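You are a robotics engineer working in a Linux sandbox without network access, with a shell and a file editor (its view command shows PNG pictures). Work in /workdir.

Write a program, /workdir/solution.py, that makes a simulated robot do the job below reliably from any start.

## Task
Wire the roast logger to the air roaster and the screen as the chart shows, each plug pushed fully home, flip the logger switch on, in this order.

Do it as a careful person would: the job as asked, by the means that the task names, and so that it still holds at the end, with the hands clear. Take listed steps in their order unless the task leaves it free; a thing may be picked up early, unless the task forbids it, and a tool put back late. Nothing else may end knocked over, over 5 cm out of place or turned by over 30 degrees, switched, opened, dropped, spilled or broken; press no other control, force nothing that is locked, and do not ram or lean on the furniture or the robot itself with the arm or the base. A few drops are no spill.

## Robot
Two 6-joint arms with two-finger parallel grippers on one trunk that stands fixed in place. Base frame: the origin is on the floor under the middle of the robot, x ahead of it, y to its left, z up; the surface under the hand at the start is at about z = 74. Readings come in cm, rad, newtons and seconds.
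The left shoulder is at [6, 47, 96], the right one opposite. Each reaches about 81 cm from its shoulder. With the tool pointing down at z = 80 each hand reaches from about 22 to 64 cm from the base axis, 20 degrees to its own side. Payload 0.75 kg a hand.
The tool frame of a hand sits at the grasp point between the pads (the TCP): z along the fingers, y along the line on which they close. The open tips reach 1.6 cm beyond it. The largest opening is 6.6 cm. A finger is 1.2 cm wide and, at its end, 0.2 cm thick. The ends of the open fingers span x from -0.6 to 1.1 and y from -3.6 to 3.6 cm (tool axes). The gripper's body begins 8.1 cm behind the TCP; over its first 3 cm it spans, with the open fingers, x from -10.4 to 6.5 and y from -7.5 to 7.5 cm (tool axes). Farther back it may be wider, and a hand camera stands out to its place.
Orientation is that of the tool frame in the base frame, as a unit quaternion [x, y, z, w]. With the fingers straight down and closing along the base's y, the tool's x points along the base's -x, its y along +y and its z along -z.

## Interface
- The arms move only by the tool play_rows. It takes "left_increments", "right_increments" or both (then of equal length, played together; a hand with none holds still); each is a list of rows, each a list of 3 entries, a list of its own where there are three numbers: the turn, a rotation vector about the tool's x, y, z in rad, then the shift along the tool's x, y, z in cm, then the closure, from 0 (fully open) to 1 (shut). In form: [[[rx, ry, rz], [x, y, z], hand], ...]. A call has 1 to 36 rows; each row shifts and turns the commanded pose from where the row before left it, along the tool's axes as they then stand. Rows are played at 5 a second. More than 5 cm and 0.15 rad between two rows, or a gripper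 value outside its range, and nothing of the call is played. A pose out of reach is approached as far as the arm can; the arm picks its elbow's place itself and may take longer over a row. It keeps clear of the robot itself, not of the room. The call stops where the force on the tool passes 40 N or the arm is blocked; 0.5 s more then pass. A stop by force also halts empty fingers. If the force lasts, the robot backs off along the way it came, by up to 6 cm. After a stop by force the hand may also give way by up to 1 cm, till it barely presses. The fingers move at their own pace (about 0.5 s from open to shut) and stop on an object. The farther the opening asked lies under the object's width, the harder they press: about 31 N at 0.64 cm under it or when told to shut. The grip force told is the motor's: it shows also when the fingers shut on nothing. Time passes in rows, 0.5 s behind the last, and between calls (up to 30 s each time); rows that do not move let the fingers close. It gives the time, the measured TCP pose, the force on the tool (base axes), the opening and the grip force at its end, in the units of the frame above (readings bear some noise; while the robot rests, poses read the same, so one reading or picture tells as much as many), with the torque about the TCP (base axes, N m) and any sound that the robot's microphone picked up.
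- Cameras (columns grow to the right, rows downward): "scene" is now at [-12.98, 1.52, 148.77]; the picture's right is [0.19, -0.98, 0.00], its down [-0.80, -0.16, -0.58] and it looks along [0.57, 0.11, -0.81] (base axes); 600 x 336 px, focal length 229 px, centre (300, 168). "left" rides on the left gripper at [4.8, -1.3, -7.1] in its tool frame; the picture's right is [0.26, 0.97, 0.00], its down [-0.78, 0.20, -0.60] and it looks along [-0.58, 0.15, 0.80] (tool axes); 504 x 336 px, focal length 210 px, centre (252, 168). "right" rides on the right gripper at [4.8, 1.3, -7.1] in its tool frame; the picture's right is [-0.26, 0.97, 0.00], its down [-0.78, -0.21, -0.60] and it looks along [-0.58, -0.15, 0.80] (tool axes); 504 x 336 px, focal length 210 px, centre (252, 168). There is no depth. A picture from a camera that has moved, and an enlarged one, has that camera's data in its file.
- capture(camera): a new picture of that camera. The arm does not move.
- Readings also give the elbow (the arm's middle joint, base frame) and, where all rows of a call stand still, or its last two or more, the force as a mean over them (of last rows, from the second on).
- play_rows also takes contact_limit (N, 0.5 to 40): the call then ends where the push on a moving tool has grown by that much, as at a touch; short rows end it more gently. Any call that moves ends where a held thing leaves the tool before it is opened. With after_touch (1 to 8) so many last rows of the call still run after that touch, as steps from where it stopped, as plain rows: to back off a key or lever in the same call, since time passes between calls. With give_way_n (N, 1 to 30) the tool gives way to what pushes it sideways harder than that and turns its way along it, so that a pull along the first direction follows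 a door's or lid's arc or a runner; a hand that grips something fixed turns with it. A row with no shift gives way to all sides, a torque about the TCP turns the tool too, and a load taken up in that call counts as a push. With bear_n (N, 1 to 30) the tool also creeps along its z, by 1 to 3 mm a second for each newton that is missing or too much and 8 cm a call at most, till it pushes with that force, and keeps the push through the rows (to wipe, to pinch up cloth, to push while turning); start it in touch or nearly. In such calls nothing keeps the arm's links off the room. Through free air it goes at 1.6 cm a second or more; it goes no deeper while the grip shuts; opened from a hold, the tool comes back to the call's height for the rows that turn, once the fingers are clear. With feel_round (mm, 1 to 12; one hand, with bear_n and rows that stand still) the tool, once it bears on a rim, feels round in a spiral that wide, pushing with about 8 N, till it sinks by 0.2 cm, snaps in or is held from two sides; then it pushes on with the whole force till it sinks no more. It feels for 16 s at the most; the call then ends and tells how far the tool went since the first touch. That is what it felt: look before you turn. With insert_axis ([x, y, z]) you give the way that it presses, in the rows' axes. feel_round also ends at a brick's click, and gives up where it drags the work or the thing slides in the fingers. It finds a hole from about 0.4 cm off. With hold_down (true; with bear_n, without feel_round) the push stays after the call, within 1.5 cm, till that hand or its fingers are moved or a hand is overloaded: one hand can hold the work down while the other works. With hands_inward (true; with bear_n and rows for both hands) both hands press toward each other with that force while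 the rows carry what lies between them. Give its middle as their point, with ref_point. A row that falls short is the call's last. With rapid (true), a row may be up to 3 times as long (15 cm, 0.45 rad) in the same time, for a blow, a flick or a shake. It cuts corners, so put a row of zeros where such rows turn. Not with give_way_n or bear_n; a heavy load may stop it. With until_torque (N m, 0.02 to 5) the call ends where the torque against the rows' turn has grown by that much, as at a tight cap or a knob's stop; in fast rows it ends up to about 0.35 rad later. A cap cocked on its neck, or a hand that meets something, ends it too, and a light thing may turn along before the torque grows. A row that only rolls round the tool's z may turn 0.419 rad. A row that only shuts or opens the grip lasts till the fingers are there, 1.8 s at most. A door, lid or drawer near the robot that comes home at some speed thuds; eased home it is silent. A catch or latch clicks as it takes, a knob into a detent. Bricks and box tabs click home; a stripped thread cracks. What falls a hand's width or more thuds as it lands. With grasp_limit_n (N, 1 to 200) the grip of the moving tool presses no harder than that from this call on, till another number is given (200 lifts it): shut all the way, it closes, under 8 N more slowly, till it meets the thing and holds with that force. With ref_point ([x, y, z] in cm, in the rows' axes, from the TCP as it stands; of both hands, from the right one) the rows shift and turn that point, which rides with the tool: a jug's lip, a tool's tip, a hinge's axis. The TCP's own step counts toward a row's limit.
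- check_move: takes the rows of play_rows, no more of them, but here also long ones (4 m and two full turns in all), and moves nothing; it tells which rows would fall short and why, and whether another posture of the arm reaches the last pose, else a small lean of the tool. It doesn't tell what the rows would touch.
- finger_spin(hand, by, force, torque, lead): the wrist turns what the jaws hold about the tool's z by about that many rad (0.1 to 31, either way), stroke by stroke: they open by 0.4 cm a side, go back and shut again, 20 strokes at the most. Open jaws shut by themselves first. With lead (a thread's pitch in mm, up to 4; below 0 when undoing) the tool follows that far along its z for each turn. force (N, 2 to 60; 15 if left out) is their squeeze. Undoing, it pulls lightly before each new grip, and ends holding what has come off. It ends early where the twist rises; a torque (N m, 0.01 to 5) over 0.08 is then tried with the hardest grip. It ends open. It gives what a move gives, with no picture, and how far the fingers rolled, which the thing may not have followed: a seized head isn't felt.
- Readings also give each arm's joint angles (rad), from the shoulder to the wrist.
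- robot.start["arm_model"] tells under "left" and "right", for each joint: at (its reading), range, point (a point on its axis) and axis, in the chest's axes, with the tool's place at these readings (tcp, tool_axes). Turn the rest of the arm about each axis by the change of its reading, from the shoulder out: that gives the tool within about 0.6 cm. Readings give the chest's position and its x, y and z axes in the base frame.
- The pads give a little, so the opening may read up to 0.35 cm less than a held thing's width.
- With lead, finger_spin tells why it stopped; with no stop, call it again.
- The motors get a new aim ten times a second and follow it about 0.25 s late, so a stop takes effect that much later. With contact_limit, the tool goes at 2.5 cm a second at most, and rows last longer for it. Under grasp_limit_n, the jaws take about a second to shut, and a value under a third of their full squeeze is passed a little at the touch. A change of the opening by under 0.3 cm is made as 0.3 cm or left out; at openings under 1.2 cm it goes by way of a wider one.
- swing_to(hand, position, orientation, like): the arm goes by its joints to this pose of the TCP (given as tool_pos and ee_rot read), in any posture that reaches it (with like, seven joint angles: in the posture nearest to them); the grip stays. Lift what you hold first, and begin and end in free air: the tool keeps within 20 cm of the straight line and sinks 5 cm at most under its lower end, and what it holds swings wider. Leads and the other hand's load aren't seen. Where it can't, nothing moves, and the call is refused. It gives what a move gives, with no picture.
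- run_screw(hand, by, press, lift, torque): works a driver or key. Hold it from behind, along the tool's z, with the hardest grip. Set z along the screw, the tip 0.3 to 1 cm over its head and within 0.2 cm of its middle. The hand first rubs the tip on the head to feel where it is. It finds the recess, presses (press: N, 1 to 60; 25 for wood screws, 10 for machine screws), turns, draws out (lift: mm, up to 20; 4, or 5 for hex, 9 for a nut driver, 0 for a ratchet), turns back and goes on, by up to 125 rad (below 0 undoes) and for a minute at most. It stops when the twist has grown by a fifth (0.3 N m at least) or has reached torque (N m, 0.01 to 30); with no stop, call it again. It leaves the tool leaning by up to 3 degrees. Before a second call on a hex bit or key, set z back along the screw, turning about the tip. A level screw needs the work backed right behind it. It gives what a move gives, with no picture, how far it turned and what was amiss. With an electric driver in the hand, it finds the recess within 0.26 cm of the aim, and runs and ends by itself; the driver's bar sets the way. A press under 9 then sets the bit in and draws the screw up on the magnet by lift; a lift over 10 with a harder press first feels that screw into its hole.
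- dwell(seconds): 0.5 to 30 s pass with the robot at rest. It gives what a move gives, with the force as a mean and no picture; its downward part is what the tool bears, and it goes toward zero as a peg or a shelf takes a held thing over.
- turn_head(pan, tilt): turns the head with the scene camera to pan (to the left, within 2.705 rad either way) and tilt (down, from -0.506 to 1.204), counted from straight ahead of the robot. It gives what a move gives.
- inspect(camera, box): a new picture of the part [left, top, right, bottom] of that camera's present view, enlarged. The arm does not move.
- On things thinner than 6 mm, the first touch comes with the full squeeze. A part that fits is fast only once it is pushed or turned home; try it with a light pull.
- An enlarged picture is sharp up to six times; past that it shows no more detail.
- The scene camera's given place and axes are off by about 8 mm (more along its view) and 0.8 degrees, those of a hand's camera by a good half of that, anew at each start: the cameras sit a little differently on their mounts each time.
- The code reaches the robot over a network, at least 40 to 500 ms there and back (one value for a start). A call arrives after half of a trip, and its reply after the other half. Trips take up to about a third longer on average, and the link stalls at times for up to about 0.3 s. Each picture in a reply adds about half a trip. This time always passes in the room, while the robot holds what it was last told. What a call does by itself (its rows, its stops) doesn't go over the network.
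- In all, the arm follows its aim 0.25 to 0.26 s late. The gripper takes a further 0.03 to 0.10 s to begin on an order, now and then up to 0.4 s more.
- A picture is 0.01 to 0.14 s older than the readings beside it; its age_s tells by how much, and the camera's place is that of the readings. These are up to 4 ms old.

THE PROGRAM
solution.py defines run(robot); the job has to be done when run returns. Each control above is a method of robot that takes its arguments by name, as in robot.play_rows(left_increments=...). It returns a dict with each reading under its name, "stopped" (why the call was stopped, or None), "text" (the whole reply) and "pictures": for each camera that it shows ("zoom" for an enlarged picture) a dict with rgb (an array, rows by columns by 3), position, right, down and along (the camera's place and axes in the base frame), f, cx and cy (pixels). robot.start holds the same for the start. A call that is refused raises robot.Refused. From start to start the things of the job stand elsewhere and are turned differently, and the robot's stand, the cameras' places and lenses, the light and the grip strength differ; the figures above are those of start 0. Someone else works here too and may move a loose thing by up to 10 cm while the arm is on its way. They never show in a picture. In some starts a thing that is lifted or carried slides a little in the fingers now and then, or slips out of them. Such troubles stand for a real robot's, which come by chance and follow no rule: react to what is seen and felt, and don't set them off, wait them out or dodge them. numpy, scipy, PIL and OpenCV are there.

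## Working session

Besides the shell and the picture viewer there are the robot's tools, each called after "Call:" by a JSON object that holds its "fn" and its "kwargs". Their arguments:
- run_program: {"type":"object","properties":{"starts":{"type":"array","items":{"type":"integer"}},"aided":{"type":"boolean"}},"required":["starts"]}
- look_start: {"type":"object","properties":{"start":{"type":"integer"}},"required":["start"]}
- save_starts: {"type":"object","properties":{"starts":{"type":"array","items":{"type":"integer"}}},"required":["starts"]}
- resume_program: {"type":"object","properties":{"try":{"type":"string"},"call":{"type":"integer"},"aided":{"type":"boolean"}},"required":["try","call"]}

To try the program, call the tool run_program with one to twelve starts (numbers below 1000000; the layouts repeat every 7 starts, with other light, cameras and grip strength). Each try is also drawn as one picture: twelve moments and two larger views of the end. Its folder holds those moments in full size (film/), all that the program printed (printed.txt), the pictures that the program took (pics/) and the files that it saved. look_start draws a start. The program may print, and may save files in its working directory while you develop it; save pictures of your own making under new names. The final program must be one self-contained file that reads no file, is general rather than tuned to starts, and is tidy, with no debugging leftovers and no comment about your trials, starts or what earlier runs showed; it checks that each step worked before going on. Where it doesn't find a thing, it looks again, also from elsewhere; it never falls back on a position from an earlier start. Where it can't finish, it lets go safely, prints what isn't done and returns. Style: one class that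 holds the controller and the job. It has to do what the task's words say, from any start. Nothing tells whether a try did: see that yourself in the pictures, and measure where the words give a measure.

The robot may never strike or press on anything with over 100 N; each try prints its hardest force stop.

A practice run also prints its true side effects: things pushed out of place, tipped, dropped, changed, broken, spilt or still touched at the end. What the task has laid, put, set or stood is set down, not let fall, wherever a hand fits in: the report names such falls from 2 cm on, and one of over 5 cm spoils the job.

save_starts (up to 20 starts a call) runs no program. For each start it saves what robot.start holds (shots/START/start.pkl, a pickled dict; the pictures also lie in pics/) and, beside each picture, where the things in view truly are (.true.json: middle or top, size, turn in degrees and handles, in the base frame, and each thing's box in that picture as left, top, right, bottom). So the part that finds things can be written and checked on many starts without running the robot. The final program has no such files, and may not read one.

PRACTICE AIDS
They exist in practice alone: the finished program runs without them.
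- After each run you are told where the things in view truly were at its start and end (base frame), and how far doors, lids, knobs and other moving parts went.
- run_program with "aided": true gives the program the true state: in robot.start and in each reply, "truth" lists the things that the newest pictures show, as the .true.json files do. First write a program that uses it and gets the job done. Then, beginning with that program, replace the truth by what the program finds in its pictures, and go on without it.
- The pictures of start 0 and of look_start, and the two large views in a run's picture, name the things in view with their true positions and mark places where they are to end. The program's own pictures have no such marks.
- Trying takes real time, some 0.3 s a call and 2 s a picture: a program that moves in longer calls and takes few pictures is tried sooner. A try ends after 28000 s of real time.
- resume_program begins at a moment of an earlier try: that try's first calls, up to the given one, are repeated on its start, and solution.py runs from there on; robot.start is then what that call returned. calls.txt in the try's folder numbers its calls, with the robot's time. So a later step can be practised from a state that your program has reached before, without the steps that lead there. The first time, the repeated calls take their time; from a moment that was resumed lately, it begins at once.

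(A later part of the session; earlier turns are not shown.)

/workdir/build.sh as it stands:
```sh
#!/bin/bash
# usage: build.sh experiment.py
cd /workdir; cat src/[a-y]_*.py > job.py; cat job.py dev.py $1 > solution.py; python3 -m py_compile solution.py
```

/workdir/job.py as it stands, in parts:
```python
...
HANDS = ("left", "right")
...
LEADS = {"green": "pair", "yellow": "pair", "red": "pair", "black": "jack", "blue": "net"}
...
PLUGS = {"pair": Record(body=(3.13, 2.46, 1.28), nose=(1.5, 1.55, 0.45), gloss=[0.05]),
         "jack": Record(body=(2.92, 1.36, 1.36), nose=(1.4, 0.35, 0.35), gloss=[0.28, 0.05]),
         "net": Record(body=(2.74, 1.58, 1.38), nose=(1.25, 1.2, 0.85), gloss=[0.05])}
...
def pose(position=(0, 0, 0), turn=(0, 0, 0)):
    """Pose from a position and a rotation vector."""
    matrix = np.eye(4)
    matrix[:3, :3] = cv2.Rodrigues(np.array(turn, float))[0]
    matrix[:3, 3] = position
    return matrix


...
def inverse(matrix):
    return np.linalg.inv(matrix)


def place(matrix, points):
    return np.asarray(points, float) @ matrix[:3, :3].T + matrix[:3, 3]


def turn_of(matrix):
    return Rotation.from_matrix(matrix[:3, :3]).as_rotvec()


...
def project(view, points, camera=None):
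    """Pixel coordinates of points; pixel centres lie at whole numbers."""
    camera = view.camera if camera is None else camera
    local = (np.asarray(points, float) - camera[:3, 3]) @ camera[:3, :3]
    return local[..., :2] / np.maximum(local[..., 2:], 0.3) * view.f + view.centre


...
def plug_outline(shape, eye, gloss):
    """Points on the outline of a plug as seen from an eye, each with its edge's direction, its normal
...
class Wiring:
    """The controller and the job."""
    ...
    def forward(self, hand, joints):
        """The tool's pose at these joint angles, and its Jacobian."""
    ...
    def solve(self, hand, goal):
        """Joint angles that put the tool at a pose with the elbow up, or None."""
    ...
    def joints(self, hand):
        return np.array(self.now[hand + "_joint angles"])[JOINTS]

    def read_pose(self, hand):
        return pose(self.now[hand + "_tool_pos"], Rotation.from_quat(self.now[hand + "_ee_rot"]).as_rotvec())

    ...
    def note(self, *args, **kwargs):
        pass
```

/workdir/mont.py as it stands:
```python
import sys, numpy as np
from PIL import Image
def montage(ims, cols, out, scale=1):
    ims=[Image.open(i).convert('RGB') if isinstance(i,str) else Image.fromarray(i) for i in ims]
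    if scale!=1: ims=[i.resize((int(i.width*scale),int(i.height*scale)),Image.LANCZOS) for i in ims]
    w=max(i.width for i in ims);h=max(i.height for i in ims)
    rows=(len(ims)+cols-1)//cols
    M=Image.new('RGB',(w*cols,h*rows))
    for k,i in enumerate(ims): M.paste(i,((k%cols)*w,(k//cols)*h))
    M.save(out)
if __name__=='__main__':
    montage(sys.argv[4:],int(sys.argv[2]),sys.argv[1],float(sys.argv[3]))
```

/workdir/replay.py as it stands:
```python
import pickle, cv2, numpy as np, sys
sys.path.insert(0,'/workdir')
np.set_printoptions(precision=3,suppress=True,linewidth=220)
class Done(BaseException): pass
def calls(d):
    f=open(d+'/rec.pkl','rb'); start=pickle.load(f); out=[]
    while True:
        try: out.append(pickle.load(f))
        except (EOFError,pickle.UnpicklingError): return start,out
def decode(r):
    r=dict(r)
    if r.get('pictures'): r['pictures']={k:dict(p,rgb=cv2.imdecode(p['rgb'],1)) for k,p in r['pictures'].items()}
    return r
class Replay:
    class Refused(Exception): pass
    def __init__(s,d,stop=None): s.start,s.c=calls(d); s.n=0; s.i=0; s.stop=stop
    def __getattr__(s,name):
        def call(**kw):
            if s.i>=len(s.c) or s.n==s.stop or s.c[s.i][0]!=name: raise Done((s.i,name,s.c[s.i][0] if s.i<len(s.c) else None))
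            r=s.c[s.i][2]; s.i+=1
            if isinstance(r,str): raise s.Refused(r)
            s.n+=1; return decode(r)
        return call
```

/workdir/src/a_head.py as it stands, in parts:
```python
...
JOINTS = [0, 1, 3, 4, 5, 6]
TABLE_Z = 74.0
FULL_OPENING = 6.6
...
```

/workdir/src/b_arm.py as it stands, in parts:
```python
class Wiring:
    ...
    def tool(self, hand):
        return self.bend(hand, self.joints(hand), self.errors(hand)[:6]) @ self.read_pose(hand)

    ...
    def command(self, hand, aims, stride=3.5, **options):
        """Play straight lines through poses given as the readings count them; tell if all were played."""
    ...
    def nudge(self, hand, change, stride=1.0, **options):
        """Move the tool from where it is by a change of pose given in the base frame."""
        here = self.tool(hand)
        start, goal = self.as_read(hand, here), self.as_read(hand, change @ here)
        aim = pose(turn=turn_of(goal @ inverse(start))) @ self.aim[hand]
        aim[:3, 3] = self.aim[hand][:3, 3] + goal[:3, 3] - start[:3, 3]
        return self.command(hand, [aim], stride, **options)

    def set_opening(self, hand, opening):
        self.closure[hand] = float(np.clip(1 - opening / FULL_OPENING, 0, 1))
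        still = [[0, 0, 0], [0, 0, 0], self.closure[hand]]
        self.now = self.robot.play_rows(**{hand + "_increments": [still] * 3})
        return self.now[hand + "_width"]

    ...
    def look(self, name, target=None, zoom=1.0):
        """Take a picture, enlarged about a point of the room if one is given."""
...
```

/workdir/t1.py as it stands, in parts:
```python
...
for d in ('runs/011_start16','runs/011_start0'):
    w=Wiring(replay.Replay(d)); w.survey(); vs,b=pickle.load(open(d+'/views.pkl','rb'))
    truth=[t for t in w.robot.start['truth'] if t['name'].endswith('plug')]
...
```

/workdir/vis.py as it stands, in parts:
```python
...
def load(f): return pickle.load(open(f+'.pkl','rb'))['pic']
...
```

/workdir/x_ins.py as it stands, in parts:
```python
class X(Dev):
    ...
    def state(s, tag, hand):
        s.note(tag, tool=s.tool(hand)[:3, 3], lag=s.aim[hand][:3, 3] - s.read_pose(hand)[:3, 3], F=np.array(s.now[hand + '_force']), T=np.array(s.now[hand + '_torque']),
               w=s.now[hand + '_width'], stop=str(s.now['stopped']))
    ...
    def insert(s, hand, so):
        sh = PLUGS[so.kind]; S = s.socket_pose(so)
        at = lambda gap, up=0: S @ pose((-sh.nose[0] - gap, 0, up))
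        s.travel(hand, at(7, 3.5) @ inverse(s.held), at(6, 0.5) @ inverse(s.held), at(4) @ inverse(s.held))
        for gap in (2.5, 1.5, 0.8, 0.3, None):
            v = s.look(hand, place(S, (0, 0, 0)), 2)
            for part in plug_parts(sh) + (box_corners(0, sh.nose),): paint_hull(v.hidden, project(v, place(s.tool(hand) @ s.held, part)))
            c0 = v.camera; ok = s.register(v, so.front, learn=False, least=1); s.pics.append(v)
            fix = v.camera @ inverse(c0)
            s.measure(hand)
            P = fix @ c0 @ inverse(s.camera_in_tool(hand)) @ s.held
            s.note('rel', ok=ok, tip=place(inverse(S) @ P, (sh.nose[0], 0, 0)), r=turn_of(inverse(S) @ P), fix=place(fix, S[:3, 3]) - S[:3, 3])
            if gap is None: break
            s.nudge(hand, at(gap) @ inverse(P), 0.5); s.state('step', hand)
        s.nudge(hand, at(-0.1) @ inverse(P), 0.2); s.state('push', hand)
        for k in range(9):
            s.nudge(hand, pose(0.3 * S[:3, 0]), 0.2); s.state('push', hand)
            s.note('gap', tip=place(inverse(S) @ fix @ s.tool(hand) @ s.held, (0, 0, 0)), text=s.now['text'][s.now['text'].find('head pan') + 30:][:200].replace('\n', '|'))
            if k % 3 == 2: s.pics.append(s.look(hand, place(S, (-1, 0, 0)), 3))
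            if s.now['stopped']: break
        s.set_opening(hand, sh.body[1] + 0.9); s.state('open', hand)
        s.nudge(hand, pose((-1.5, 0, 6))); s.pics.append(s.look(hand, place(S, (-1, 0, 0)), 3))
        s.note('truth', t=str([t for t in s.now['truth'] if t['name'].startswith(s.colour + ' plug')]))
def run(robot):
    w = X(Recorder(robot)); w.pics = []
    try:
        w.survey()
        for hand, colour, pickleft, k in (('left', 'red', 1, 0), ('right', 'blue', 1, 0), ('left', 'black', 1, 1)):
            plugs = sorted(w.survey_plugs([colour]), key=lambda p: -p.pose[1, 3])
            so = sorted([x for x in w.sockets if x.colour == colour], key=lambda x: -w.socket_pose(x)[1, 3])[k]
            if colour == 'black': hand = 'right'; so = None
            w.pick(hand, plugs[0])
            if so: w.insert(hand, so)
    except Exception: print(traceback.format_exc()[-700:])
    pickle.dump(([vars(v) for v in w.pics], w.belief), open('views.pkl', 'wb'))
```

```bash
cd /workdir && tail -n +18 runs/012_start16/log.txt | cut -c1-260
```

```text
[52 90s] plug p=[49.858 25.368 74.702] yaw=0.069 share=1.0
[53 94s] down tool=[47.026 25.167 78.852] lag=[ 0.317  0.188 -0.145] F=[-6.   2.2  2.7] T=[0.05 0.07 0.12] w=3.49 stop=None
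[54 94s] plug p=[49.867 25.375 74.6  ] yaw=0.069 share=1.0
[55 97s] down tool=[47.781 25.051 76.893] lag=[ 0.338  0.375 -0.272] F=[-4.5  2.5  4.4] T=[0.09 0.07 0.  ] w=3.49 stop=None
[56 99s] down tool=[48.168 25.369 75.872] lag=[ 0.381  0.273 -0.294] F=[-4.6  3.   3.7] T=[ 0.08  0.01 -0.02] w=3.49 stop=None
[56 99s] miss d=[ 0.018  0.11  -0.032] r=[-0.001  0.002  0.003]
[58 102s] shut tool=[48.346 25.271 75.913] lag=[ 0.191  0.363 -0.334] F=[-3.6  0.9  1.7] T=[-0.01  0.03  0.06] w=2.38 stop=None
[60 105s] lift tool=[46.524 25.309 82.307] lag=[-0.174 -0.031  0.597] F=[ 6.9 -3.9 -5. ] T=[-0.06 -0.07  0.01] w=2.38 stop=None
[61 105s] held d=[ 0.063  0.013 -0.094] r=[-0.003 -0.012  0.004] share=0.929
[63 108s] register good=4 surprise=0.13 play=[-0.089 -0.112 -0.082 -0.255  0.146 -0.115]
[64 108s] held d=[ 0.015 -0.019 -0.07 ] r=[-0.006  0.     0.002] share=1.0
[64 108s] rel ok=True tip=[-4.369 -0.09   0.106] r=[-0.007  0.018 -0.001] fix=[0.026 0.023 0.031]
[65 112s] step tool=[48.806 23.711 79.45 ] lag=[ 0.293  0.182 -0.224] F=[-5.5  4.1  1.6] T=[-0.02  0.01  0.01] w=2.38 stop=None
[66 112s] register good=4 surprise=0.107 play=[-0.07  -0.179 -0.09  -0.196  0.123 -0.072]
[67 112s] held d=[ 0.013 -0.018 -0.068] r=[-0.004  0.001  0.002] share=1.0
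[67 112s] rel ok=True tip=[-2.427 -0.089  0.072] r=[ 0.001  0.001 -0.002] fix=[0.026 0.019 0.042]
[68 116s] step tool=[49.721 23.712 79.328] lag=[ 0.303  0.251 -0.177] F=[-6.   3.8  1.3] T=[-0.07 -0.05  0.01] w=2.38 stop=None
[69 116s] register good=4 surprise=0.144 play=[-0.076 -0.253 -0.115 -0.19   0.129 -0.058]
[70 116s] held d=[ 0.014 -0.019 -0.069] r=[-0.005  0.001  0.002] share=1.0
[70 116s] rel ok=True tip=[-1.509 -0.089 -0.029] r=[-0.001 -0.001  0.003] fix=[0.032 0.018 0.057]
[71 120s] step tool=[50.356 23.718 79.267] lag=[ 0.375  0.33  -0.085] F=[-7.   3.5  1.1] T=[-0.09 -0.07  0.04] w=2.38 stop=None
[72 120s] register good=2 surprise=0.068 play=[-0.066 -0.213 -0.114 -0.041 -0.031  0.029]
[73 120s] held d=[ 0.026 -0.015 -0.076] r=[-0.004 -0.002  0.002] share=0.952
[73 120s] rel ok=True tip=[-0.861 -0.081 -0.08 ] r=[-0.003 -0.004  0.003] fix=[ 0.033 -0.007  0.053]
[74 124s] step tool=[50.922 23.912 79.357] lag=[ 0.371  0.217 -0.082] F=[-7.1  3.7  2. ] T=[-0.04 -0.06  0.05] w=2.38 stop=None
[75 124s] register good=2 surprise=0.077 play=[-0.028 -0.219 -0.139 -0.036 -0.079  0.02 ]
[76 124s] held d=[ 0.011 -0.019 -0.07 ] r=[-0.004  0.004  0.003] share=1.0
[76 124s] rel ok=True tip=[-0.333  0.045  0.007] r=[ 0.     0.004 -0.006] fix=[ 0.038 -0.022  0.059]
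[77 128s] push tool=[51.458 23.793 79.417] lag=[ 0.268  0.272 -0.16 ] F=[-5.1  1.5  4.1] T=[ 0.03  0.11 -0.03] w=2.38 stop=None
[78 130s] push tool=[51.541 23.753 79.406] lag=[ 0.486  0.306 -0.15 ] F=[-10.9   4.2   4.3] T=[-0.07 -0.14  0.  ] w=2.38 stop=None
[78 130s] gap tip=[-1.206 -0.065  0.118] text=
[79 132s] push tool=[51.675 23.72  79.427] lag=[ 0.654  0.34  -0.17 ] F=[-14.8   6.2   7.2] T=[-0.11 -0.19  0.11] w=2.38 stop=None
[79 132s] gap tip=[-1.079 -0.09   0.129] text=
[80 134s] push tool=[51.985 23.751 79.396] lag=[ 0.642  0.305 -0.139] F=[-13.1   5.6   6.2] T=[-0.12 -0.19  0.06] w=2.38 stop=None
[80 134s] gap tip=[-0.766 -0.065  0.101] text=
[82 137s] push tool=[52.062 23.731 79.385] lag=[ 0.87   0.329 -0.129] F=[-16.5   6.3   7.9] T=[-0.15 -0.19  0.07] w=2.38 stop=None
[82 137s] gap tip=[-0.697 -0.076  0.081] text=
[83 139s] push tool=[52.107 23.716 79.373] lag=[ 1.128  0.343 -0.118] F=[-21.    8.5  11.1] T=[-0.24 -0.2   0.07] w=2.38 stop=None
[83 139s] gap tip=[-0.66  -0.084  0.059] text=
[84 141s] push tool=[52.165 23.719 79.26 ] lag=[ 1.376  0.347 -0.008] F=[-26.1  10.   13.9] T=[-0.26 -0.11  0.05] w=2.38 stop=None
[84 141s] gap tip=[-0.612 -0.066 -0.066] text=
[86 144s] push tool=[52.199 23.706 79.207] lag=[1.645 0.361 0.043] F=[-30.5  12.2  17. ] T=[-0.27 -0.11  0.12] w=2.38 stop=None
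[86 144s] gap tip=[-0.585 -0.074 -0.129] text=
[87 145s] push tool=[52.198 23.721 79.206] lag=[0. 0. 0.] F=[-0.1 -0.5  4.4] T=[-0.3   0.18 -0.19] w=2.38 stop=stopped in row 4 (left hand): the force on the tool passed its limit at 40 N (the readings are from after the stop); the commanded pose is now the me
[87 145s] gap tip=[-0.595 -0.048 -0.138] text=|stops so far: 1, the hardest at 40 N|stopped in row 4 (left hand): the force on the tool passed its limit at 40 N (the readings are from after the stop); the commanded pose is now the measured one
[88 147s] open tool=[52.271 23.627 79.279] lag=[-0.08  0.09 -0.07] F=[ 1.4 -0.5 -0.5] T=[0.08 0.04 0.  ] w=3.38 stop=None
[90 150s] truth t=[{'name': 'red plug', 'centre': [52.0, 24.0, 78.2], 'size': [2.5, 1.3, 5.9], 'yaw': -89.0, 'tilt': 91, 'foot_top_z': [77.5, 78.9]}, {'name': 'red plug', 'centre': [48.9, 15.6, 74.6], 'size': [2.5, 1.3, 5.9], 'yaw': -86.0, 'tilt': 90, 'foot_to
[96 161s] plug p=[ 46.822 -22.825  74.968] yaw=-0.101 share=0.83
[97 165s] down tool=[ 44.382 -22.467  78.918] lag=[ 0.355 -0.126  0.06 ] F=[-4.6 -4.1  1.5] T=[-0.08  0.07 -0.12] w=2.59 stop=None
[98 165s] plug p=[ 46.778 -22.82   74.904] yaw=-0.106 share=0.863
[99 167s] down tool=[ 44.92  -22.505  77.035] lag=[ 0.351 -0.242  0.046] F=[-4.3 -3.3  2.8] T=[-0.04  0.06 -0.06] w=2.59 stop=None
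[100 170s] down tool=[ 45.315 -22.627  76.141] lag=[ 0.354 -0.28   0.011] F=[-5.  -2.4  2.7] T=[-0.07  0.05 -0.03] w=2.59 stop=None
[100 170s] miss d=[-0.01   0.037 -0.036] r=[ 0.002 -0.005  0.   ]
[102 172s] shut tool=[ 45.423 -22.566  76.149] lag=[ 0.244 -0.34   0.001] F=[-3.4 -0.5  0.6] T=[-0.09  0.05 -0.05] w=1.48 stop=None
[104 175s] lift tool=[ 43.431 -22.524  82.434] lag=[-0.009 -0.045  0.713] F=[ 6.   3.4 -3.4] T=[ 0.09 -0.06 -0.03] w=1.48 stop=None
[105 175s] held d=[ 0.21  -0.001 -0.265] r=[-0.02   0.025 -0.006] share=0.958
[107 179s] register good=1 surprise=0.01 play=[-0.065 -0.04   0.    -0.02   0.053  0.022]
[108 179s] held d=[ 0.254  0.001 -0.269] r=[-0.005  0.005 -0.   ] share=0.92
[108 179s] rel ok=True tip=[-4.194  0.167 -0.269] r=[ 0.016 -0.014  0.004] fix=[ 0.007 -0.019  0.006]
[109 183s] step tool=[ 48.586 -13.809  79.622] lag=[ 0.333 -0.07   0.135] F=[-6.4 -6.4  2.1] T=[ 0.05 -0.02  0.01] w=1.48 stop=None
[110 183s] register good=1 surprise=0.02 play=[-0.093 -0.065 -0.008 -0.042  0.064  0.023]
[111 183s] held d=[ 0.264  0.006 -0.26 ] r=[-0.004 -0.004  0.002] share=0.963
[111 183s] rel ok=True tip=[-2.536 -0.078  0.13 ] r=[ 0.01  -0.014  0.001] fix=[ 0.012 -0.025  0.012]
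[112 187s] step tool=[ 49.604 -13.533  79.537] lag=[ 0.373 -0.26   0.131] F=[-6.7 -6.3  1.8] T=[ 0.05 -0.06  0.  ] w=1.48 stop=None
[113 187s] register good=1 surprise=0.005 play=[ 0.034 -0.023 -0.032 -0.002 -0.047 -0.01 ]
[114 187s] held d=[ 0.24   0.013 -0.249] r=[ 0.001 -0.003  0.003] share=0.963
[114 187s] rel ok=True tip=[-1.585  0.18   0.003] r=[0.002 0.006 0.005] fix=[0.004 0.017 0.01 ]
[115 191s] step tool=[ 50.303 -13.808  79.407] lag=[ 0.449 -0.154  0.24 ] F=[-6.  -5.7  2.2] T=[-0.07  0.09 -0.03] w=1.48 stop=None
[116 191s] register good=2 surprise=0.035 play=[ 0.003  0.029 -0.011 -0.138  0.043 -0.104]
[117 191s] held d=[ 0.207  0.019 -0.233] r=[0.006 0.002 0.003] share=0.963
[117 191s] rel ok=True tip=[-0.919 -0.108 -0.108] r=[0.003 0.008 0.003] fix=[ 0.009 -0.009  0.001]
[118 195s] step tool=[ 51.064 -13.619  79.547] lag=[ 0.296 -0.223  0.183] F=[-1.5 -1.5  0.8] T=[-0.05  0.11 -0.04] w=1.48 stop=None
[119 195s] register good=2 surprise=0.021 play=[ 0.074  0.023  0.047 -0.033  0.073 -0.077]
[120 195s] held d=[ 0.161  0.023 -0.213] r=[ 0.004  0.013 -0.   ] share=1.0
[120 195s] rel ok=True tip=[-0.182  0.06   0.059] r=[-0.003  0.01  -0.004] fix=[-0.017 -0.005 -0.011]
[121 199s] push tool=[ 51.203 -13.627  79.567] lag=[ 0.425 -0.293  0.075] F=[-7.7 -5.1  4.8] T=[ 0.03 -0.06 -0.05] w=1.48 stop=None
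[122 201s] push tool=[ 51.3   -13.62   79.576] lag=[ 0.626 -0.303  0.066] F=[-11.6  -8.2   5. ] T=[ 0.07 -0.15 -0.07] w=1.48 stop=None
[122 201s] gap tip=[-1.252  0.105  0.134] text=|stops so far: 1, the hardest at 40 N
[123 203s] push tool=[ 51.631 -13.641  79.595] lag=[ 0.597 -0.282  0.048] F=[-11.6  -7.    5.2] T=[-0.08 -0.05 -0.15] w=1.48 stop=None
[123 203s] gap tip=[-0.921  0.083  0.152] text=|stops so far: 1, the hardest at 40 N
[124 205s] push tool=[ 51.712 -13.634  79.585] lag=[ 0.818 -0.292  0.059] F=[-16.4  -9.4   6.2] T=[ 0.08 -0.13 -0.06] w=1.48 stop=None
[124 205s] gap tip=[-0.849  0.087  0.133] text=|stops so far: 1, the hardest at 40 N
[126 208s] push tool=[ 51.749 -13.624  79.564] lag=[ 1.079 -0.302  0.08 ] F=[-17.7 -10.4   8.5] T=[-0.09 -0.09 -0.08] w=1.48 stop=None
[126 208s] gap tip=[-0.814  0.092  0.108] text=|stops so far: 1, the hardest at 40 N
[127 210s] push tool=[ 51.789 -13.606  79.494] lag=[ 1.34  -0.322  0.151] F=[-23.3 -14.4  11.6] T=[ 0.08 -0.18 -0.1 ] w=1.48 stop=None
[127 210s] gap tip=[-0.78   0.106  0.032] text=|stops so far: 1, the hardest at 40 N
[128 212s] push tool=[ 51.83  -13.6    79.424] lag=[ 1.601 -0.331  0.222] F=[-28.4 -17.5  13.7] T=[ 0.08 -0.11 -0.18] w=1.48 stop=None
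[128 212s] gap tip=[-0.749  0.104 -0.048] text=|stops so far: 1, the hardest at 40 N
[130 215s] push tool=[ 51.869 -13.581  79.384] lag=[ 1.862 -0.351  0.263] F=[-30.6 -19.6  15.4] T=[ 0.15 -0.09 -0.13] w=1.48 stop=None
[130 215s] gap tip=[-0.718  0.116 -0.098] text=|stops so far: 1, the hardest at 40 N
[131 216s] push tool=[ 51.852 -13.593  79.395] lag=[0. 0. 0.] F=[2.8 2.9 3.4] T=[0.12 0.18 0.05] w=1.48 stop=stopped in row 2 (right hand): the force on the tool passed its limit at 40 N (the readings are from after the stop); the commanded pose is now the mea
[131 216s] gap tip=[-0.741  0.088 -0.093] text=|stops so far: 2, the hardest at 40 N|stopped in row 2 (right hand): the force on the tool passed its limit at 40 N (the readings are from after the stop); the commanded pose is now the measured one
[132 218s] open tool=[ 51.901 -13.531  79.414] lag=[-0.05 -0.06 -0.02] F=[ 3.1  3.6 -0.1] T=[-0.02  0.1  -0.13] w=2.48 stop=None
[134 221s] truth t=[{'name': 'blue plug', 'centre': [52.1, -13.4, 78.1], 'size': [1.6, 1.4, 5.3], 'yaw': -92.0, 'tilt': 92, 'foot_top_z': [77.3, 78.9]}, {'name': 'blue plug', 'centre': [44.9, -32.5, 74.7], 'size': [1.6, 1.4, 5.3], 'yaw': -114.0, 'tilt': 90, 'f
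[140 233s] plug p=[47.842 -5.581 74.729] yaw=-0.019 share=0.942
[141 237s] down tool=[45.012 -5.244 78.647] lag=[ 0.202  0.036 -0.236] F=[-5.2 -7.2  2.2] T=[-0.02  0.07 -0.06] w=2.48 stop=None
[142 237s] plug p=[47.754 -5.558 74.777] yaw=-0.02 share=1.0
[143 240s] down tool=[45.783 -5.492 76.883] lag=[ 0.205  0.006 -0.219] F=[-5.3 -8.   1.7] T=[-0.03  0.01 -0.01] w=2.48 stop=None
[144 242s] down tool=[46.28  -5.522 75.989] lag=[ 0.12   0.002 -0.223] F=[-6.2 -7.7  2.9] T=[-0.06  0.1  -0.11] w=2.48 stop=None
[144 242s] miss d=[-0.079  0.007  0.032] r=[0.001 0.002 0.004]
[146 244s] shut tool=[46.37  -5.485 75.99 ] lag=[ 0.03  -0.038 -0.223] F=[-5.9 -7.7  2.7] T=[ 0.06 -0.04 -0.03] w=1.3 stop=None
[148 248s] lift tool=[44.285 -5.699 82.026] lag=[0.084 0.217 0.963] F=[ 5.3  8.2 -3.6] T=[ 0.04 -0.04 -0.03] w=1.3 stop=None
[149 248s] held d=[-0.163  0.033 -0.056] r=[-0.02   0.012 -0.001] share=0.875
```

```bash
cd /workdir && cat > t2.py <<'E'
import pickle, numpy as np, cv2, sys
from job import *
from mont import montage
vs,b=pickle.load(open(sys.argv[1]+'/views.pkl','rb'))
ims=[]
for i,v in enumerate(vs):
    v=Record(**v); im=np.clip((v.rgb/255.)**0.75*265,0,255).astype(np.uint8)
    if hasattr(v,'plug'):
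        p=v.plug; sh=PLUGS[LEADS[p.colour]]; pts=plug_outline(sh,place(inverse(p.pose),v.camera[:3,3]),0.05)[0]
        for q in project(v,place(p.pose,pts)): cv2.circle(im,tuple(np.round(q).astype(int)),1,(255,0,255),-1)
    cs,_=cv2.findContours(v.hidden,cv2.RETR_LIST,cv2.CHAIN_APPROX_NONE); cv2.drawContours(im,cs,-1,(0,200,255),1)
    cv2.putText(im,str(i),(5,25),0,0.8,(255,0,255),2); ims.append(im)
print(len(ims))
montage([ims[int(i)] for i in sys.argv[2].split(',')],4,'v/a.png',0.95)
E
python3 t2.py runs/012_start16 2,4,5,6,9,13,14,17,18,23,24,25,32,33,37,42
```

```text
41Traceback (most recent call last):
  File "/workdir/t2.py", line 14, in <module>
    montage([ims[int(i)] for i in sys.argv[2].split(',')],4,'v/a.png',0.95)
             ~~~^^^^^^^^
IndexError: list index out of range
```

View /workdir/v/a.png

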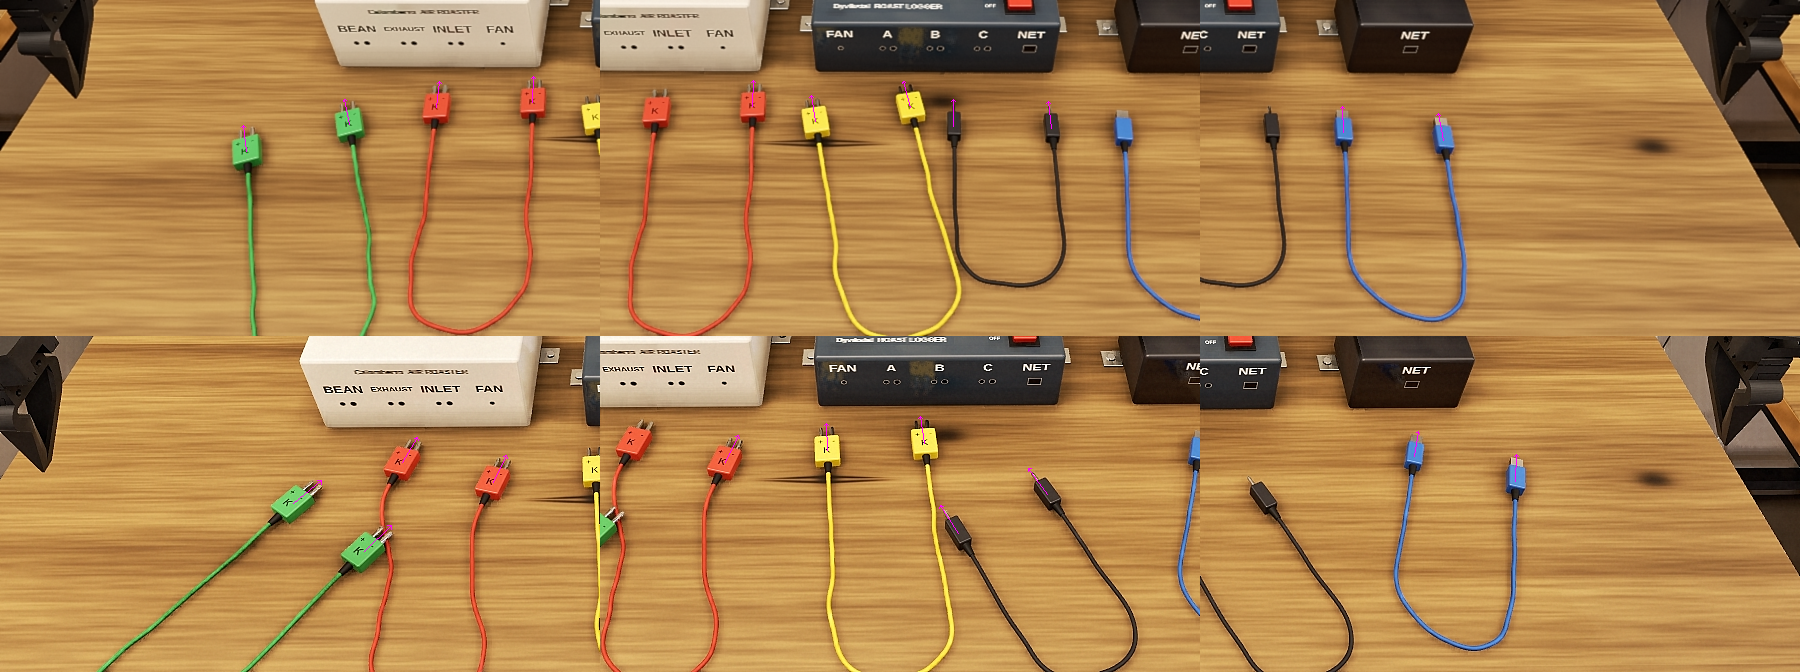

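```bash
cd /workdir && python3 t2.py runs/012_start16 2,4,5,9,13,14,15,17,18,22,23,27,32,33,35,40
```

```text
41
```

View /workdir/v/a.png

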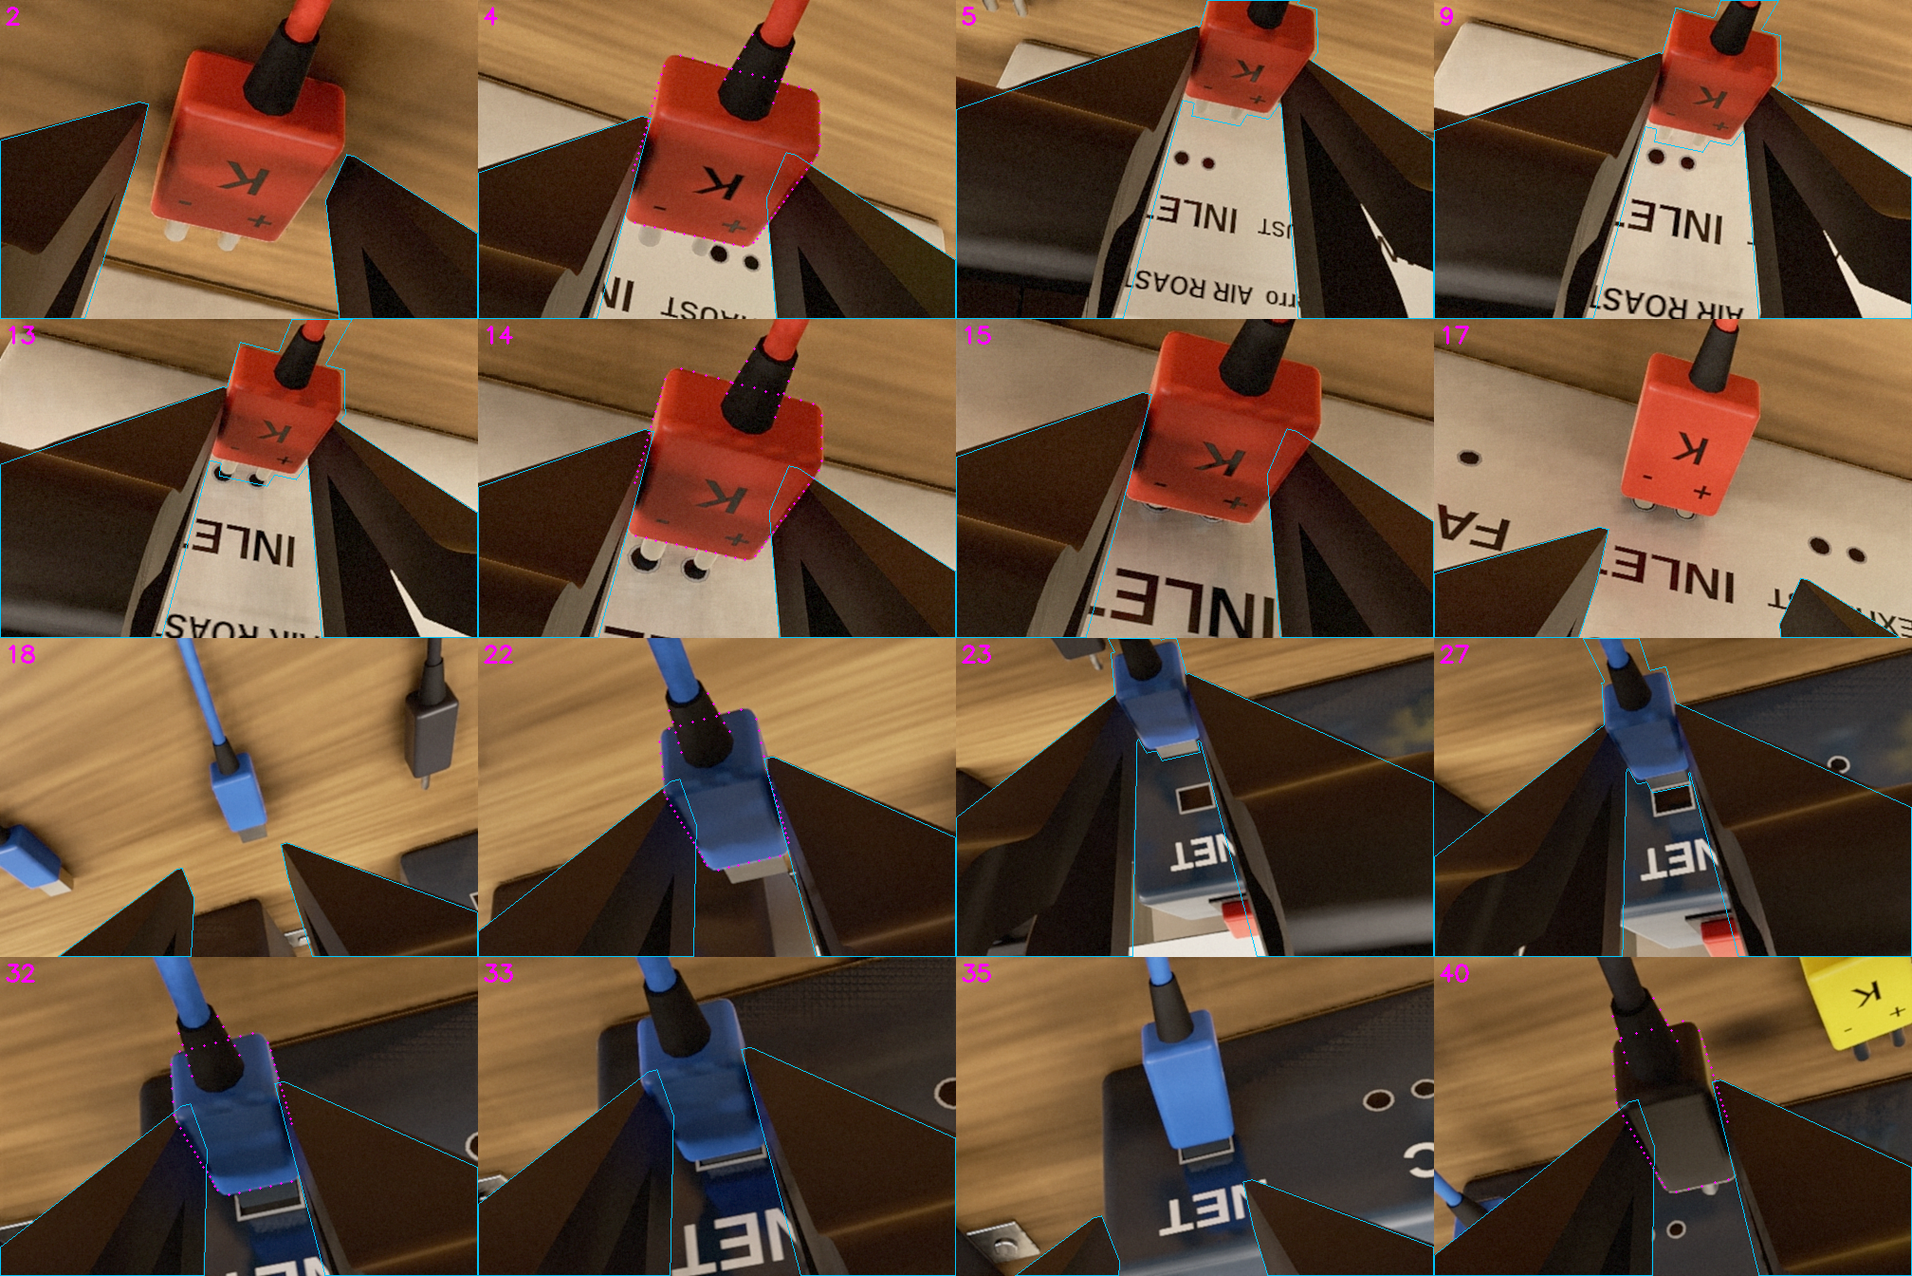

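```bash
cd /workdir && cat > t3.py <<'E'
import replay, numpy as np, sys
from job import *
d=sys.argv[1]
st,c=replay.calls(d); w=Wiring(replay.Replay(d))
aim={h:w.read_pose(h) for h in HANDS}; D={h:[] for h in HANDS}
for n,(name,kw,r) in enumerate(c):
    if name!='play_rows': continue
    w.now=r
    for h in HANDS:
        if h+'_increments' in kw:
            for t,s,_ in kw[h+'_increments']: aim[h]=aim[h]@pose(s,t)
            if r['stopped']: aim[h]=w.read_pose(h); continue
            q=w.joints(h); T,J=w.forward(h,q); R=w.read_pose(h)
            e=np.r_[aim[h][:3,3]-R[:3,3],turn_of(aim[h]@inverse(R))]
            dq=np.linalg.solve(J,e)
            Jm=J.copy(); Jm[:3]/=100
            tau=-Jm.T@np.r_[r[h+'_force'],r[h+'_torque']]
            D[h].append((n+1,dq,tau))
for h in HANDS:
    for n,dq,tau in D[h]:
        if 74<=n<=88 or 118<=n<=131: print(n,dq.round(4),tau.round(2))
    A=np.array([x[1] for x in D[h]]); B=np.array([x[2] for x in D[h]])
    for j in range(6):
        p=np.polyfit(A[:,j],B[:,j],1); print(h,j,p.round(2),np.std(B[:,j]-np.polyval(p,A[:,j])).round(3),np.std(B[:,j]).round(3))
E
python3 t3.py runs/012_start16
```

```text
74 [-0.005  0.007 -0.009 -0.013  0.002  0.004] [ 0.12 -0.26 -2.45 -0.24 -1.26 -0.06]
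77 [-0.005  0.006 -0.003 -0.017 -0.004  0.013] [-0.49  1.1  -0.9  -0.14 -0.73  0.04]
78 [-0.009  0.009 -0.009 -0.009 -0.003 -0.   ] [-0.54  0.43 -3.   -0.37 -1.61 -0.03]
79 [-0.011  0.011 -0.01  -0.016 -0.01   0.001] [-0.4   1.24 -3.76 -0.5  -2.23 -0.15]
80 [-0.009  0.012 -0.014 -0.015 -0.004  0.004] [-0.32  1.05 -3.34 -0.42 -1.96 -0.1 ]
82 [-0.013  0.014 -0.016 -0.015 -0.011  0.001] [-0.75  1.38 -4.08 -0.59 -2.41 -0.12]
83 [-0.016  0.017 -0.02  -0.018 -0.017 -0.001] [-0.76  2.26 -4.96 -0.72 -3.09 -0.16]
84 [-0.019  0.016 -0.021 -0.017 -0.027 -0.006] [-1.24  2.74 -6.17 -0.94 -3.93 -0.14]
86 [-0.022  0.018 -0.027 -0.018 -0.031 -0.009] [-1.12  3.48 -7.13 -1.06 -4.73 -0.21]
88 [-0.001  0.001 -0.     0.006  0.005 -0.006] [ 0.09 -0.09  0.33  0.09  0.15  0.03]
left 0 [36.06  0.01] 0.373 0.472
left 1 [70.97 -0.09] 0.847 1.083
left 2 [138.06  -0.91] 1.829 2.311
left 3 [ 3.86 -0.15] 0.296 0.299
left 4 [116.65  -0.59] 0.979 1.484
left 5 [ 2.9  -0.05] 0.073 0.081
118 [-0.003 -0.001 -0.001 -0.015  0.002  0.006] [ 0.21 -0.02 -0.6  -0.07 -0.48 -0.02]
121 [-0.006 -0.     0.002 -0.02  -0.009  0.01 ] [-0.23  1.26 -1.58 -0.23 -1.36 -0.06]
122 [-0.008  0.002 -0.001 -0.021 -0.013  0.007] [-0.12  0.66 -3.12 -0.39 -2.19 -0.09]
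123 [-0.008  0.002 -0.    -0.021 -0.014  0.005] [-0.55  0.74 -2.93 -0.46 -2.18 -0.1 ]
124 [-0.01   0.004 -0.003 -0.026 -0.02   0.007] [-1.15  0.62 -4.21 -0.74 -2.83 -0.09]
126 [-0.014  0.008 -0.01  -0.023 -0.021 -0.001] [-1.11  1.53 -4.16 -0.62 -3.2  -0.04]
127 [-0.017  0.01  -0.017 -0.024 -0.022 -0.005] [-1.15  2.33 -5.32 -0.83 -4.15 -0.12]
128 [-0.021  0.011 -0.018 -0.024 -0.03  -0.005] [-1.35  2.45 -6.72 -1.11 -5.21 -0.2 ]
130 [-0.024  0.013 -0.023 -0.027 -0.035 -0.008] [-1.19  2.95 -7.14 -1.13 -5.69 -0.18]
right 0 [32.48  0.  ] 0.578 0.634
right 1 [41.64  0.01] 0.883 0.964
right 2 [116.43  -0.71] 2.178 2.392
right 3 [14.1  -0.05] 0.274 0.306
right 4 [107.09  -1.07] 1.11 1.769
right 5 [ 1.42 -0.04] 0.057 0.058
```

```bash
cd /workdir && cat > t3.py <<'E'
import replay, numpy as np, sys
from job import *
from scipy.optimize import least_squares
d=sys.argv[1]
st,c=replay.calls(d); w=Wiring(replay.Replay(d))
for h in HANDS:
    w.now=st; A0=w.read_pose(h); rel=np.eye(4); D=[]
    for n,(name,kw,r) in enumerate(c):
        if name!='play_rows' or h+'_increments' not in kw: continue
        if r['stopped']: break
        w.now=r
        for t,s,_ in kw[h+'_increments']: rel=rel@pose(s,t)
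        q=w.joints(h); T,J=w.forward(h,q); Jm=J.copy(); Jm[:3]/=100
        D.append((n+1,rel.copy(),w.read_pose(h),J,Jm,np.r_[r[h+'_force'],r[h+'_torque']],q))
    def dqs(x): 
        out=[]
        for n,rel,R,J,Jm,F,q in D:
            a=A0@pose(x[:3],x[3:6])@rel
            out.append(np.linalg.solve(J,np.r_[a[:3,3]-R[:3,3],turn_of(a@inverse(R))]))
        return np.array(out)
    tau=np.array([-e[4].T@e[5] for e in D]); ext=np.array([np.linalg.norm(e[2][:2,3]-w.model[h].points[0,:2])/60 for e in D])
    def res(x):
        return ((dqs(x)-tau*x[6:12]/100-x[12:18]*0.01-np.outer(ext-1,x[18:24])*0.01)/0.002).ravel()
    r=least_squares(res,np.r_[np.zeros(6),np.ones(6),np.zeros(12)],loss='soft_l1')
    print(h,len(D),'init',r.x[:6],'K',100/r.x[6:12],'bias',r.x[12:18],r.x[18:24],'rms',np.median(np.abs(r.fun.reshape(-1,6)),axis=0)*0.003)
    q=D[-1][6]; Jm=D[-1][4]
    for K in (100/r.x[6:12],np.array([45,265,227,90,120,15.])):
        C=Jm@np.diag(1/K)@Jm.T
        print('  F per cm, free turn',np.linalg.solve(C[:3,:3],[0.01,0,0]),' clamped',np.linalg.solve(C,[0.01,0,0,0,0,0]),' offset for 20 N',C@[20,0,0,0,0,0]*[100,100,100,1,1,1])
E
python3 t3.py runs/012_start16
```

```text
left 30 init [ 3.3   -3.099 -0.54   0.022 -0.008  0.116] K [ 138.963  273.173  206.104 -274.516 1832.895   15.442] bias [10.855  1.078 -2.513  1.602 -0.245 -1.444] [-1.138 -0.812 -1.753  1.231  1.905 -1.24 ] rms [0.003 0.002 0.003 0.003 0.005 0.006]
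  F per cm, free turn [ 30.052 -11.405 -19.658]  clamped [ 96.617 -77.283  50.149  38.932  37.439  15.403]  offset for 20 N [ 1.884  0.727  1.441 -0.026 -0.035  0.035]
  F per cm, free turn [ 18.515  -7.884 -12.795]  clamped [ 61.016 -33.437  -3.587   5.78   14.675   2.174]  offset for 20 N [ 3.748  3.773  1.536 -0.023 -0.056  0.083]
right 30 init [-2.68  -1.792 -0.682 -0.011 -0.012  0.075] K [162.493 333.141 375.994  85.293 184.293  26.   ] bias [-8.4   -1.841  0.924 -1.834 -0.208  0.309] [-1.82  -1.102  3.686 -1.786 -2.108 -0.62 ] rms [0.004 0.005 0.005 0.003 0.006 0.005]
  F per cm, free turn [ 26.181  15.094 -14.864]  clamped [107.271  89.76   -2.593 -18.007  23.149  -7.124]  offset for 20 N [ 2.207 -1.519  0.998  0.006 -0.036 -0.025]
  F per cm, free turn [ 16.448  10.794 -10.493]  clamped [ 68.045  58.755  -3.644 -11.478  15.048  -4.592]  offset for 20 N [ 6.13  -6.127  1.4    0.019 -0.047 -0.132]
```

```bash
cd /workdir && python3 - <<'E'
s=open('src/a_head.py').read()
s=s.replace("TABLE_Z = 74.0","STIFFNESS = np.array([50.0, 265.0, 227.0, 90.0, 120.0, 30.0])  # N m per rad, from the shoulder out\nTABLE_Z = 74.0")
open('src/a_head.py','w').write(s)
s=open('src/b_arm.py').read()
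s=s.replace('''    def set_opening(''','''    def load(self, hand):
        """Force and torque that the tool exerts, as read: the joints' friction is in them."""
        return -np.r_[self.now[hand + "_force"], self.now[hand + "_torque"]]

    def bear(self, hand, load):
        """Shift the command so that the soft joints give this load; the tool must be held by something."""
        jacobian = self.forward(hand, self.joints(hand))[1] / np.c_[[100, 100, 100, 1, 1, 1]]
        joints = self.solve(hand, self.aim[hand])
        if joints is None:
            return False
        change = jacobian.T @ (load - self.load(hand)) / STIFFNESS
        return self.command(hand, [self.forward(hand, joints + change)[0]], 0.5)

    def set_opening(''')
open('src/b_arm.py','w').write(s)
s=open('x_ins.py').read()
a=s.index("        s.nudge(hand, at(-0.1)"); b=s.index("        s.set_opening(hand, sh.body[1] + 0.9)")
s=s[:a]+'''        s.nudge(hand, at(-0.4) @ inverse(P), 0.2); s.state('push', hand)
        ax = S[:3, 0]; arm = (s.tool(hand)[:3, :3] @ s.held[:3, 3]) / 100
        for k, f in enumerate((5, 8, 11, 14, 17, 20, 23, 26, 26, 0, 0)):
            s.bear(hand, np.r_[f * ax, np.cross(arm, f * ax)] + (free if f else 0)); s.state('push %d' % f, hand)
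            s.note('gap', tip=place(inverse(S) @ fix @ s.tool(hand) @ s.held, (0, 0, 0)), text=s.now['text'][s.now['text'].find('head pan') + 30:][:200].replace('\\n', '|'))
            if k in (3, 8): s.pics.append(s.look(hand, place(S, (-1, 0, 0)), 3))
'''+s[b:]
s=s.replace("s.nudge(hand, at(gap) @ inverse(P), 0.5); s.state('step', hand)","s.nudge(hand, at(gap) @ inverse(P), 0.5); s.state('step', hand)\n            if gap == 1.5: free = s.load(hand)")
s=s.replace("(('left', 'red', 1, 0), ('right', 'blue', 1, 0), ('left', 'black', 1, 1))","(('left', 'red', 1, 0), ('right', 'blue', 1, 0), ('left', 'red', 1, 1))")
open('x_ins.py','w').write(s)
E
./build.sh x_ins.py
```

```text
(no output)
```

Call:
{"fn": "run_program", "kwargs": {"starts": [16], "aided": true}}

```text
start 16: the program ran to its end; ended at 341 s after 187 calls; force stops 1, the hardest at 40 N; side effects: none; picture: runs/013_start16/film.png
truly, at the start (base frame, cm): green lead middle [30.2, 33.6, 74.3]; green plug middle [42.4, 43.5, 74.6], turned -70.0 degrees; green plug middle [45.9, 34.1, 74.6], turned -70.0 degrees; yellow lead middle [33.3, 1.0, 74.3]; yellow plug middle [46.9, 8.9, 74.6], turned -78.0 degrees; yellow plug middle [48.9, -0.9, 74.6], turned -78.0 degrees; red lead middle [33.7, 19.4, 74.3]; red plug middle [48.1, 25.5, 74.6], turned -86.0 degrees; red plug middle [48.9, 15.6, 74.6], turned -86.0 degrees; black lead middle [35.2, -10.2, 74.3]; black plug middle [46.4, -5.4, 74.7], turned -91.0 degrees; black plug middle [46.2, -15.4, 74.7], turned -91.0 degrees; blue lead middle [33.3, -26.5, 74.3]; blue plug middle [45.7, -22.7, 74.7], turned -95.0 degrees; blue plug middle [44.8, -32.6, 74.7], turned -95.0 degrees; logger switch middle [58.0, -12.3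, 82.6], turned to 8.0 degrees (shut 8.0, open -8.0)
truly, at the end (base frame, cm): green lead middle [30.2, 33.6, 74.3]; green plug middle [42.4, 43.5, 74.6], turned -70.0 degrees; green plug middle [45.9, 34.1, 74.6], turned -70.0 degrees; yellow lead middle [33.3, 1.0, 74.3]; yellow plug middle [46.9, 8.9, 74.6], turned -78.0 degrees; yellow plug middle [48.9, -0.9, 74.6], turned -78.0 degrees; red lead middle [38.6, 13.1, 75.8]; red plug middle [52.5, 24.0, 78.2], turned -91.0 degrees; red plug middle [52.5, 1.5, 78.2], turned -90.0 degrees; black lead middle [35.2, -10.2, 74.3]; black plug middle [46.4, -5.4, 74.7], turned -91.0 degrees; black plug middle [46.2, -15.4, 74.7], turned -91.0 degrees; blue lead middle [38.0, -19.9, 75.2]; blue plug middle [52.6, -13.5, 78.2], turned -89.0 degrees; blue plug middle [44.9, -32.5, 74.7], turned -114.0 degrees; logger switch middle [58.0, -12.3, 82.6], turned to 8.0 degrees (shut 8.0, open -8.0)
truly, parts that move: logger switch turns from 8 (shut) to -8 (open) degrees: 8 at the start, 8 to 8 on the way, 8 at the end
```

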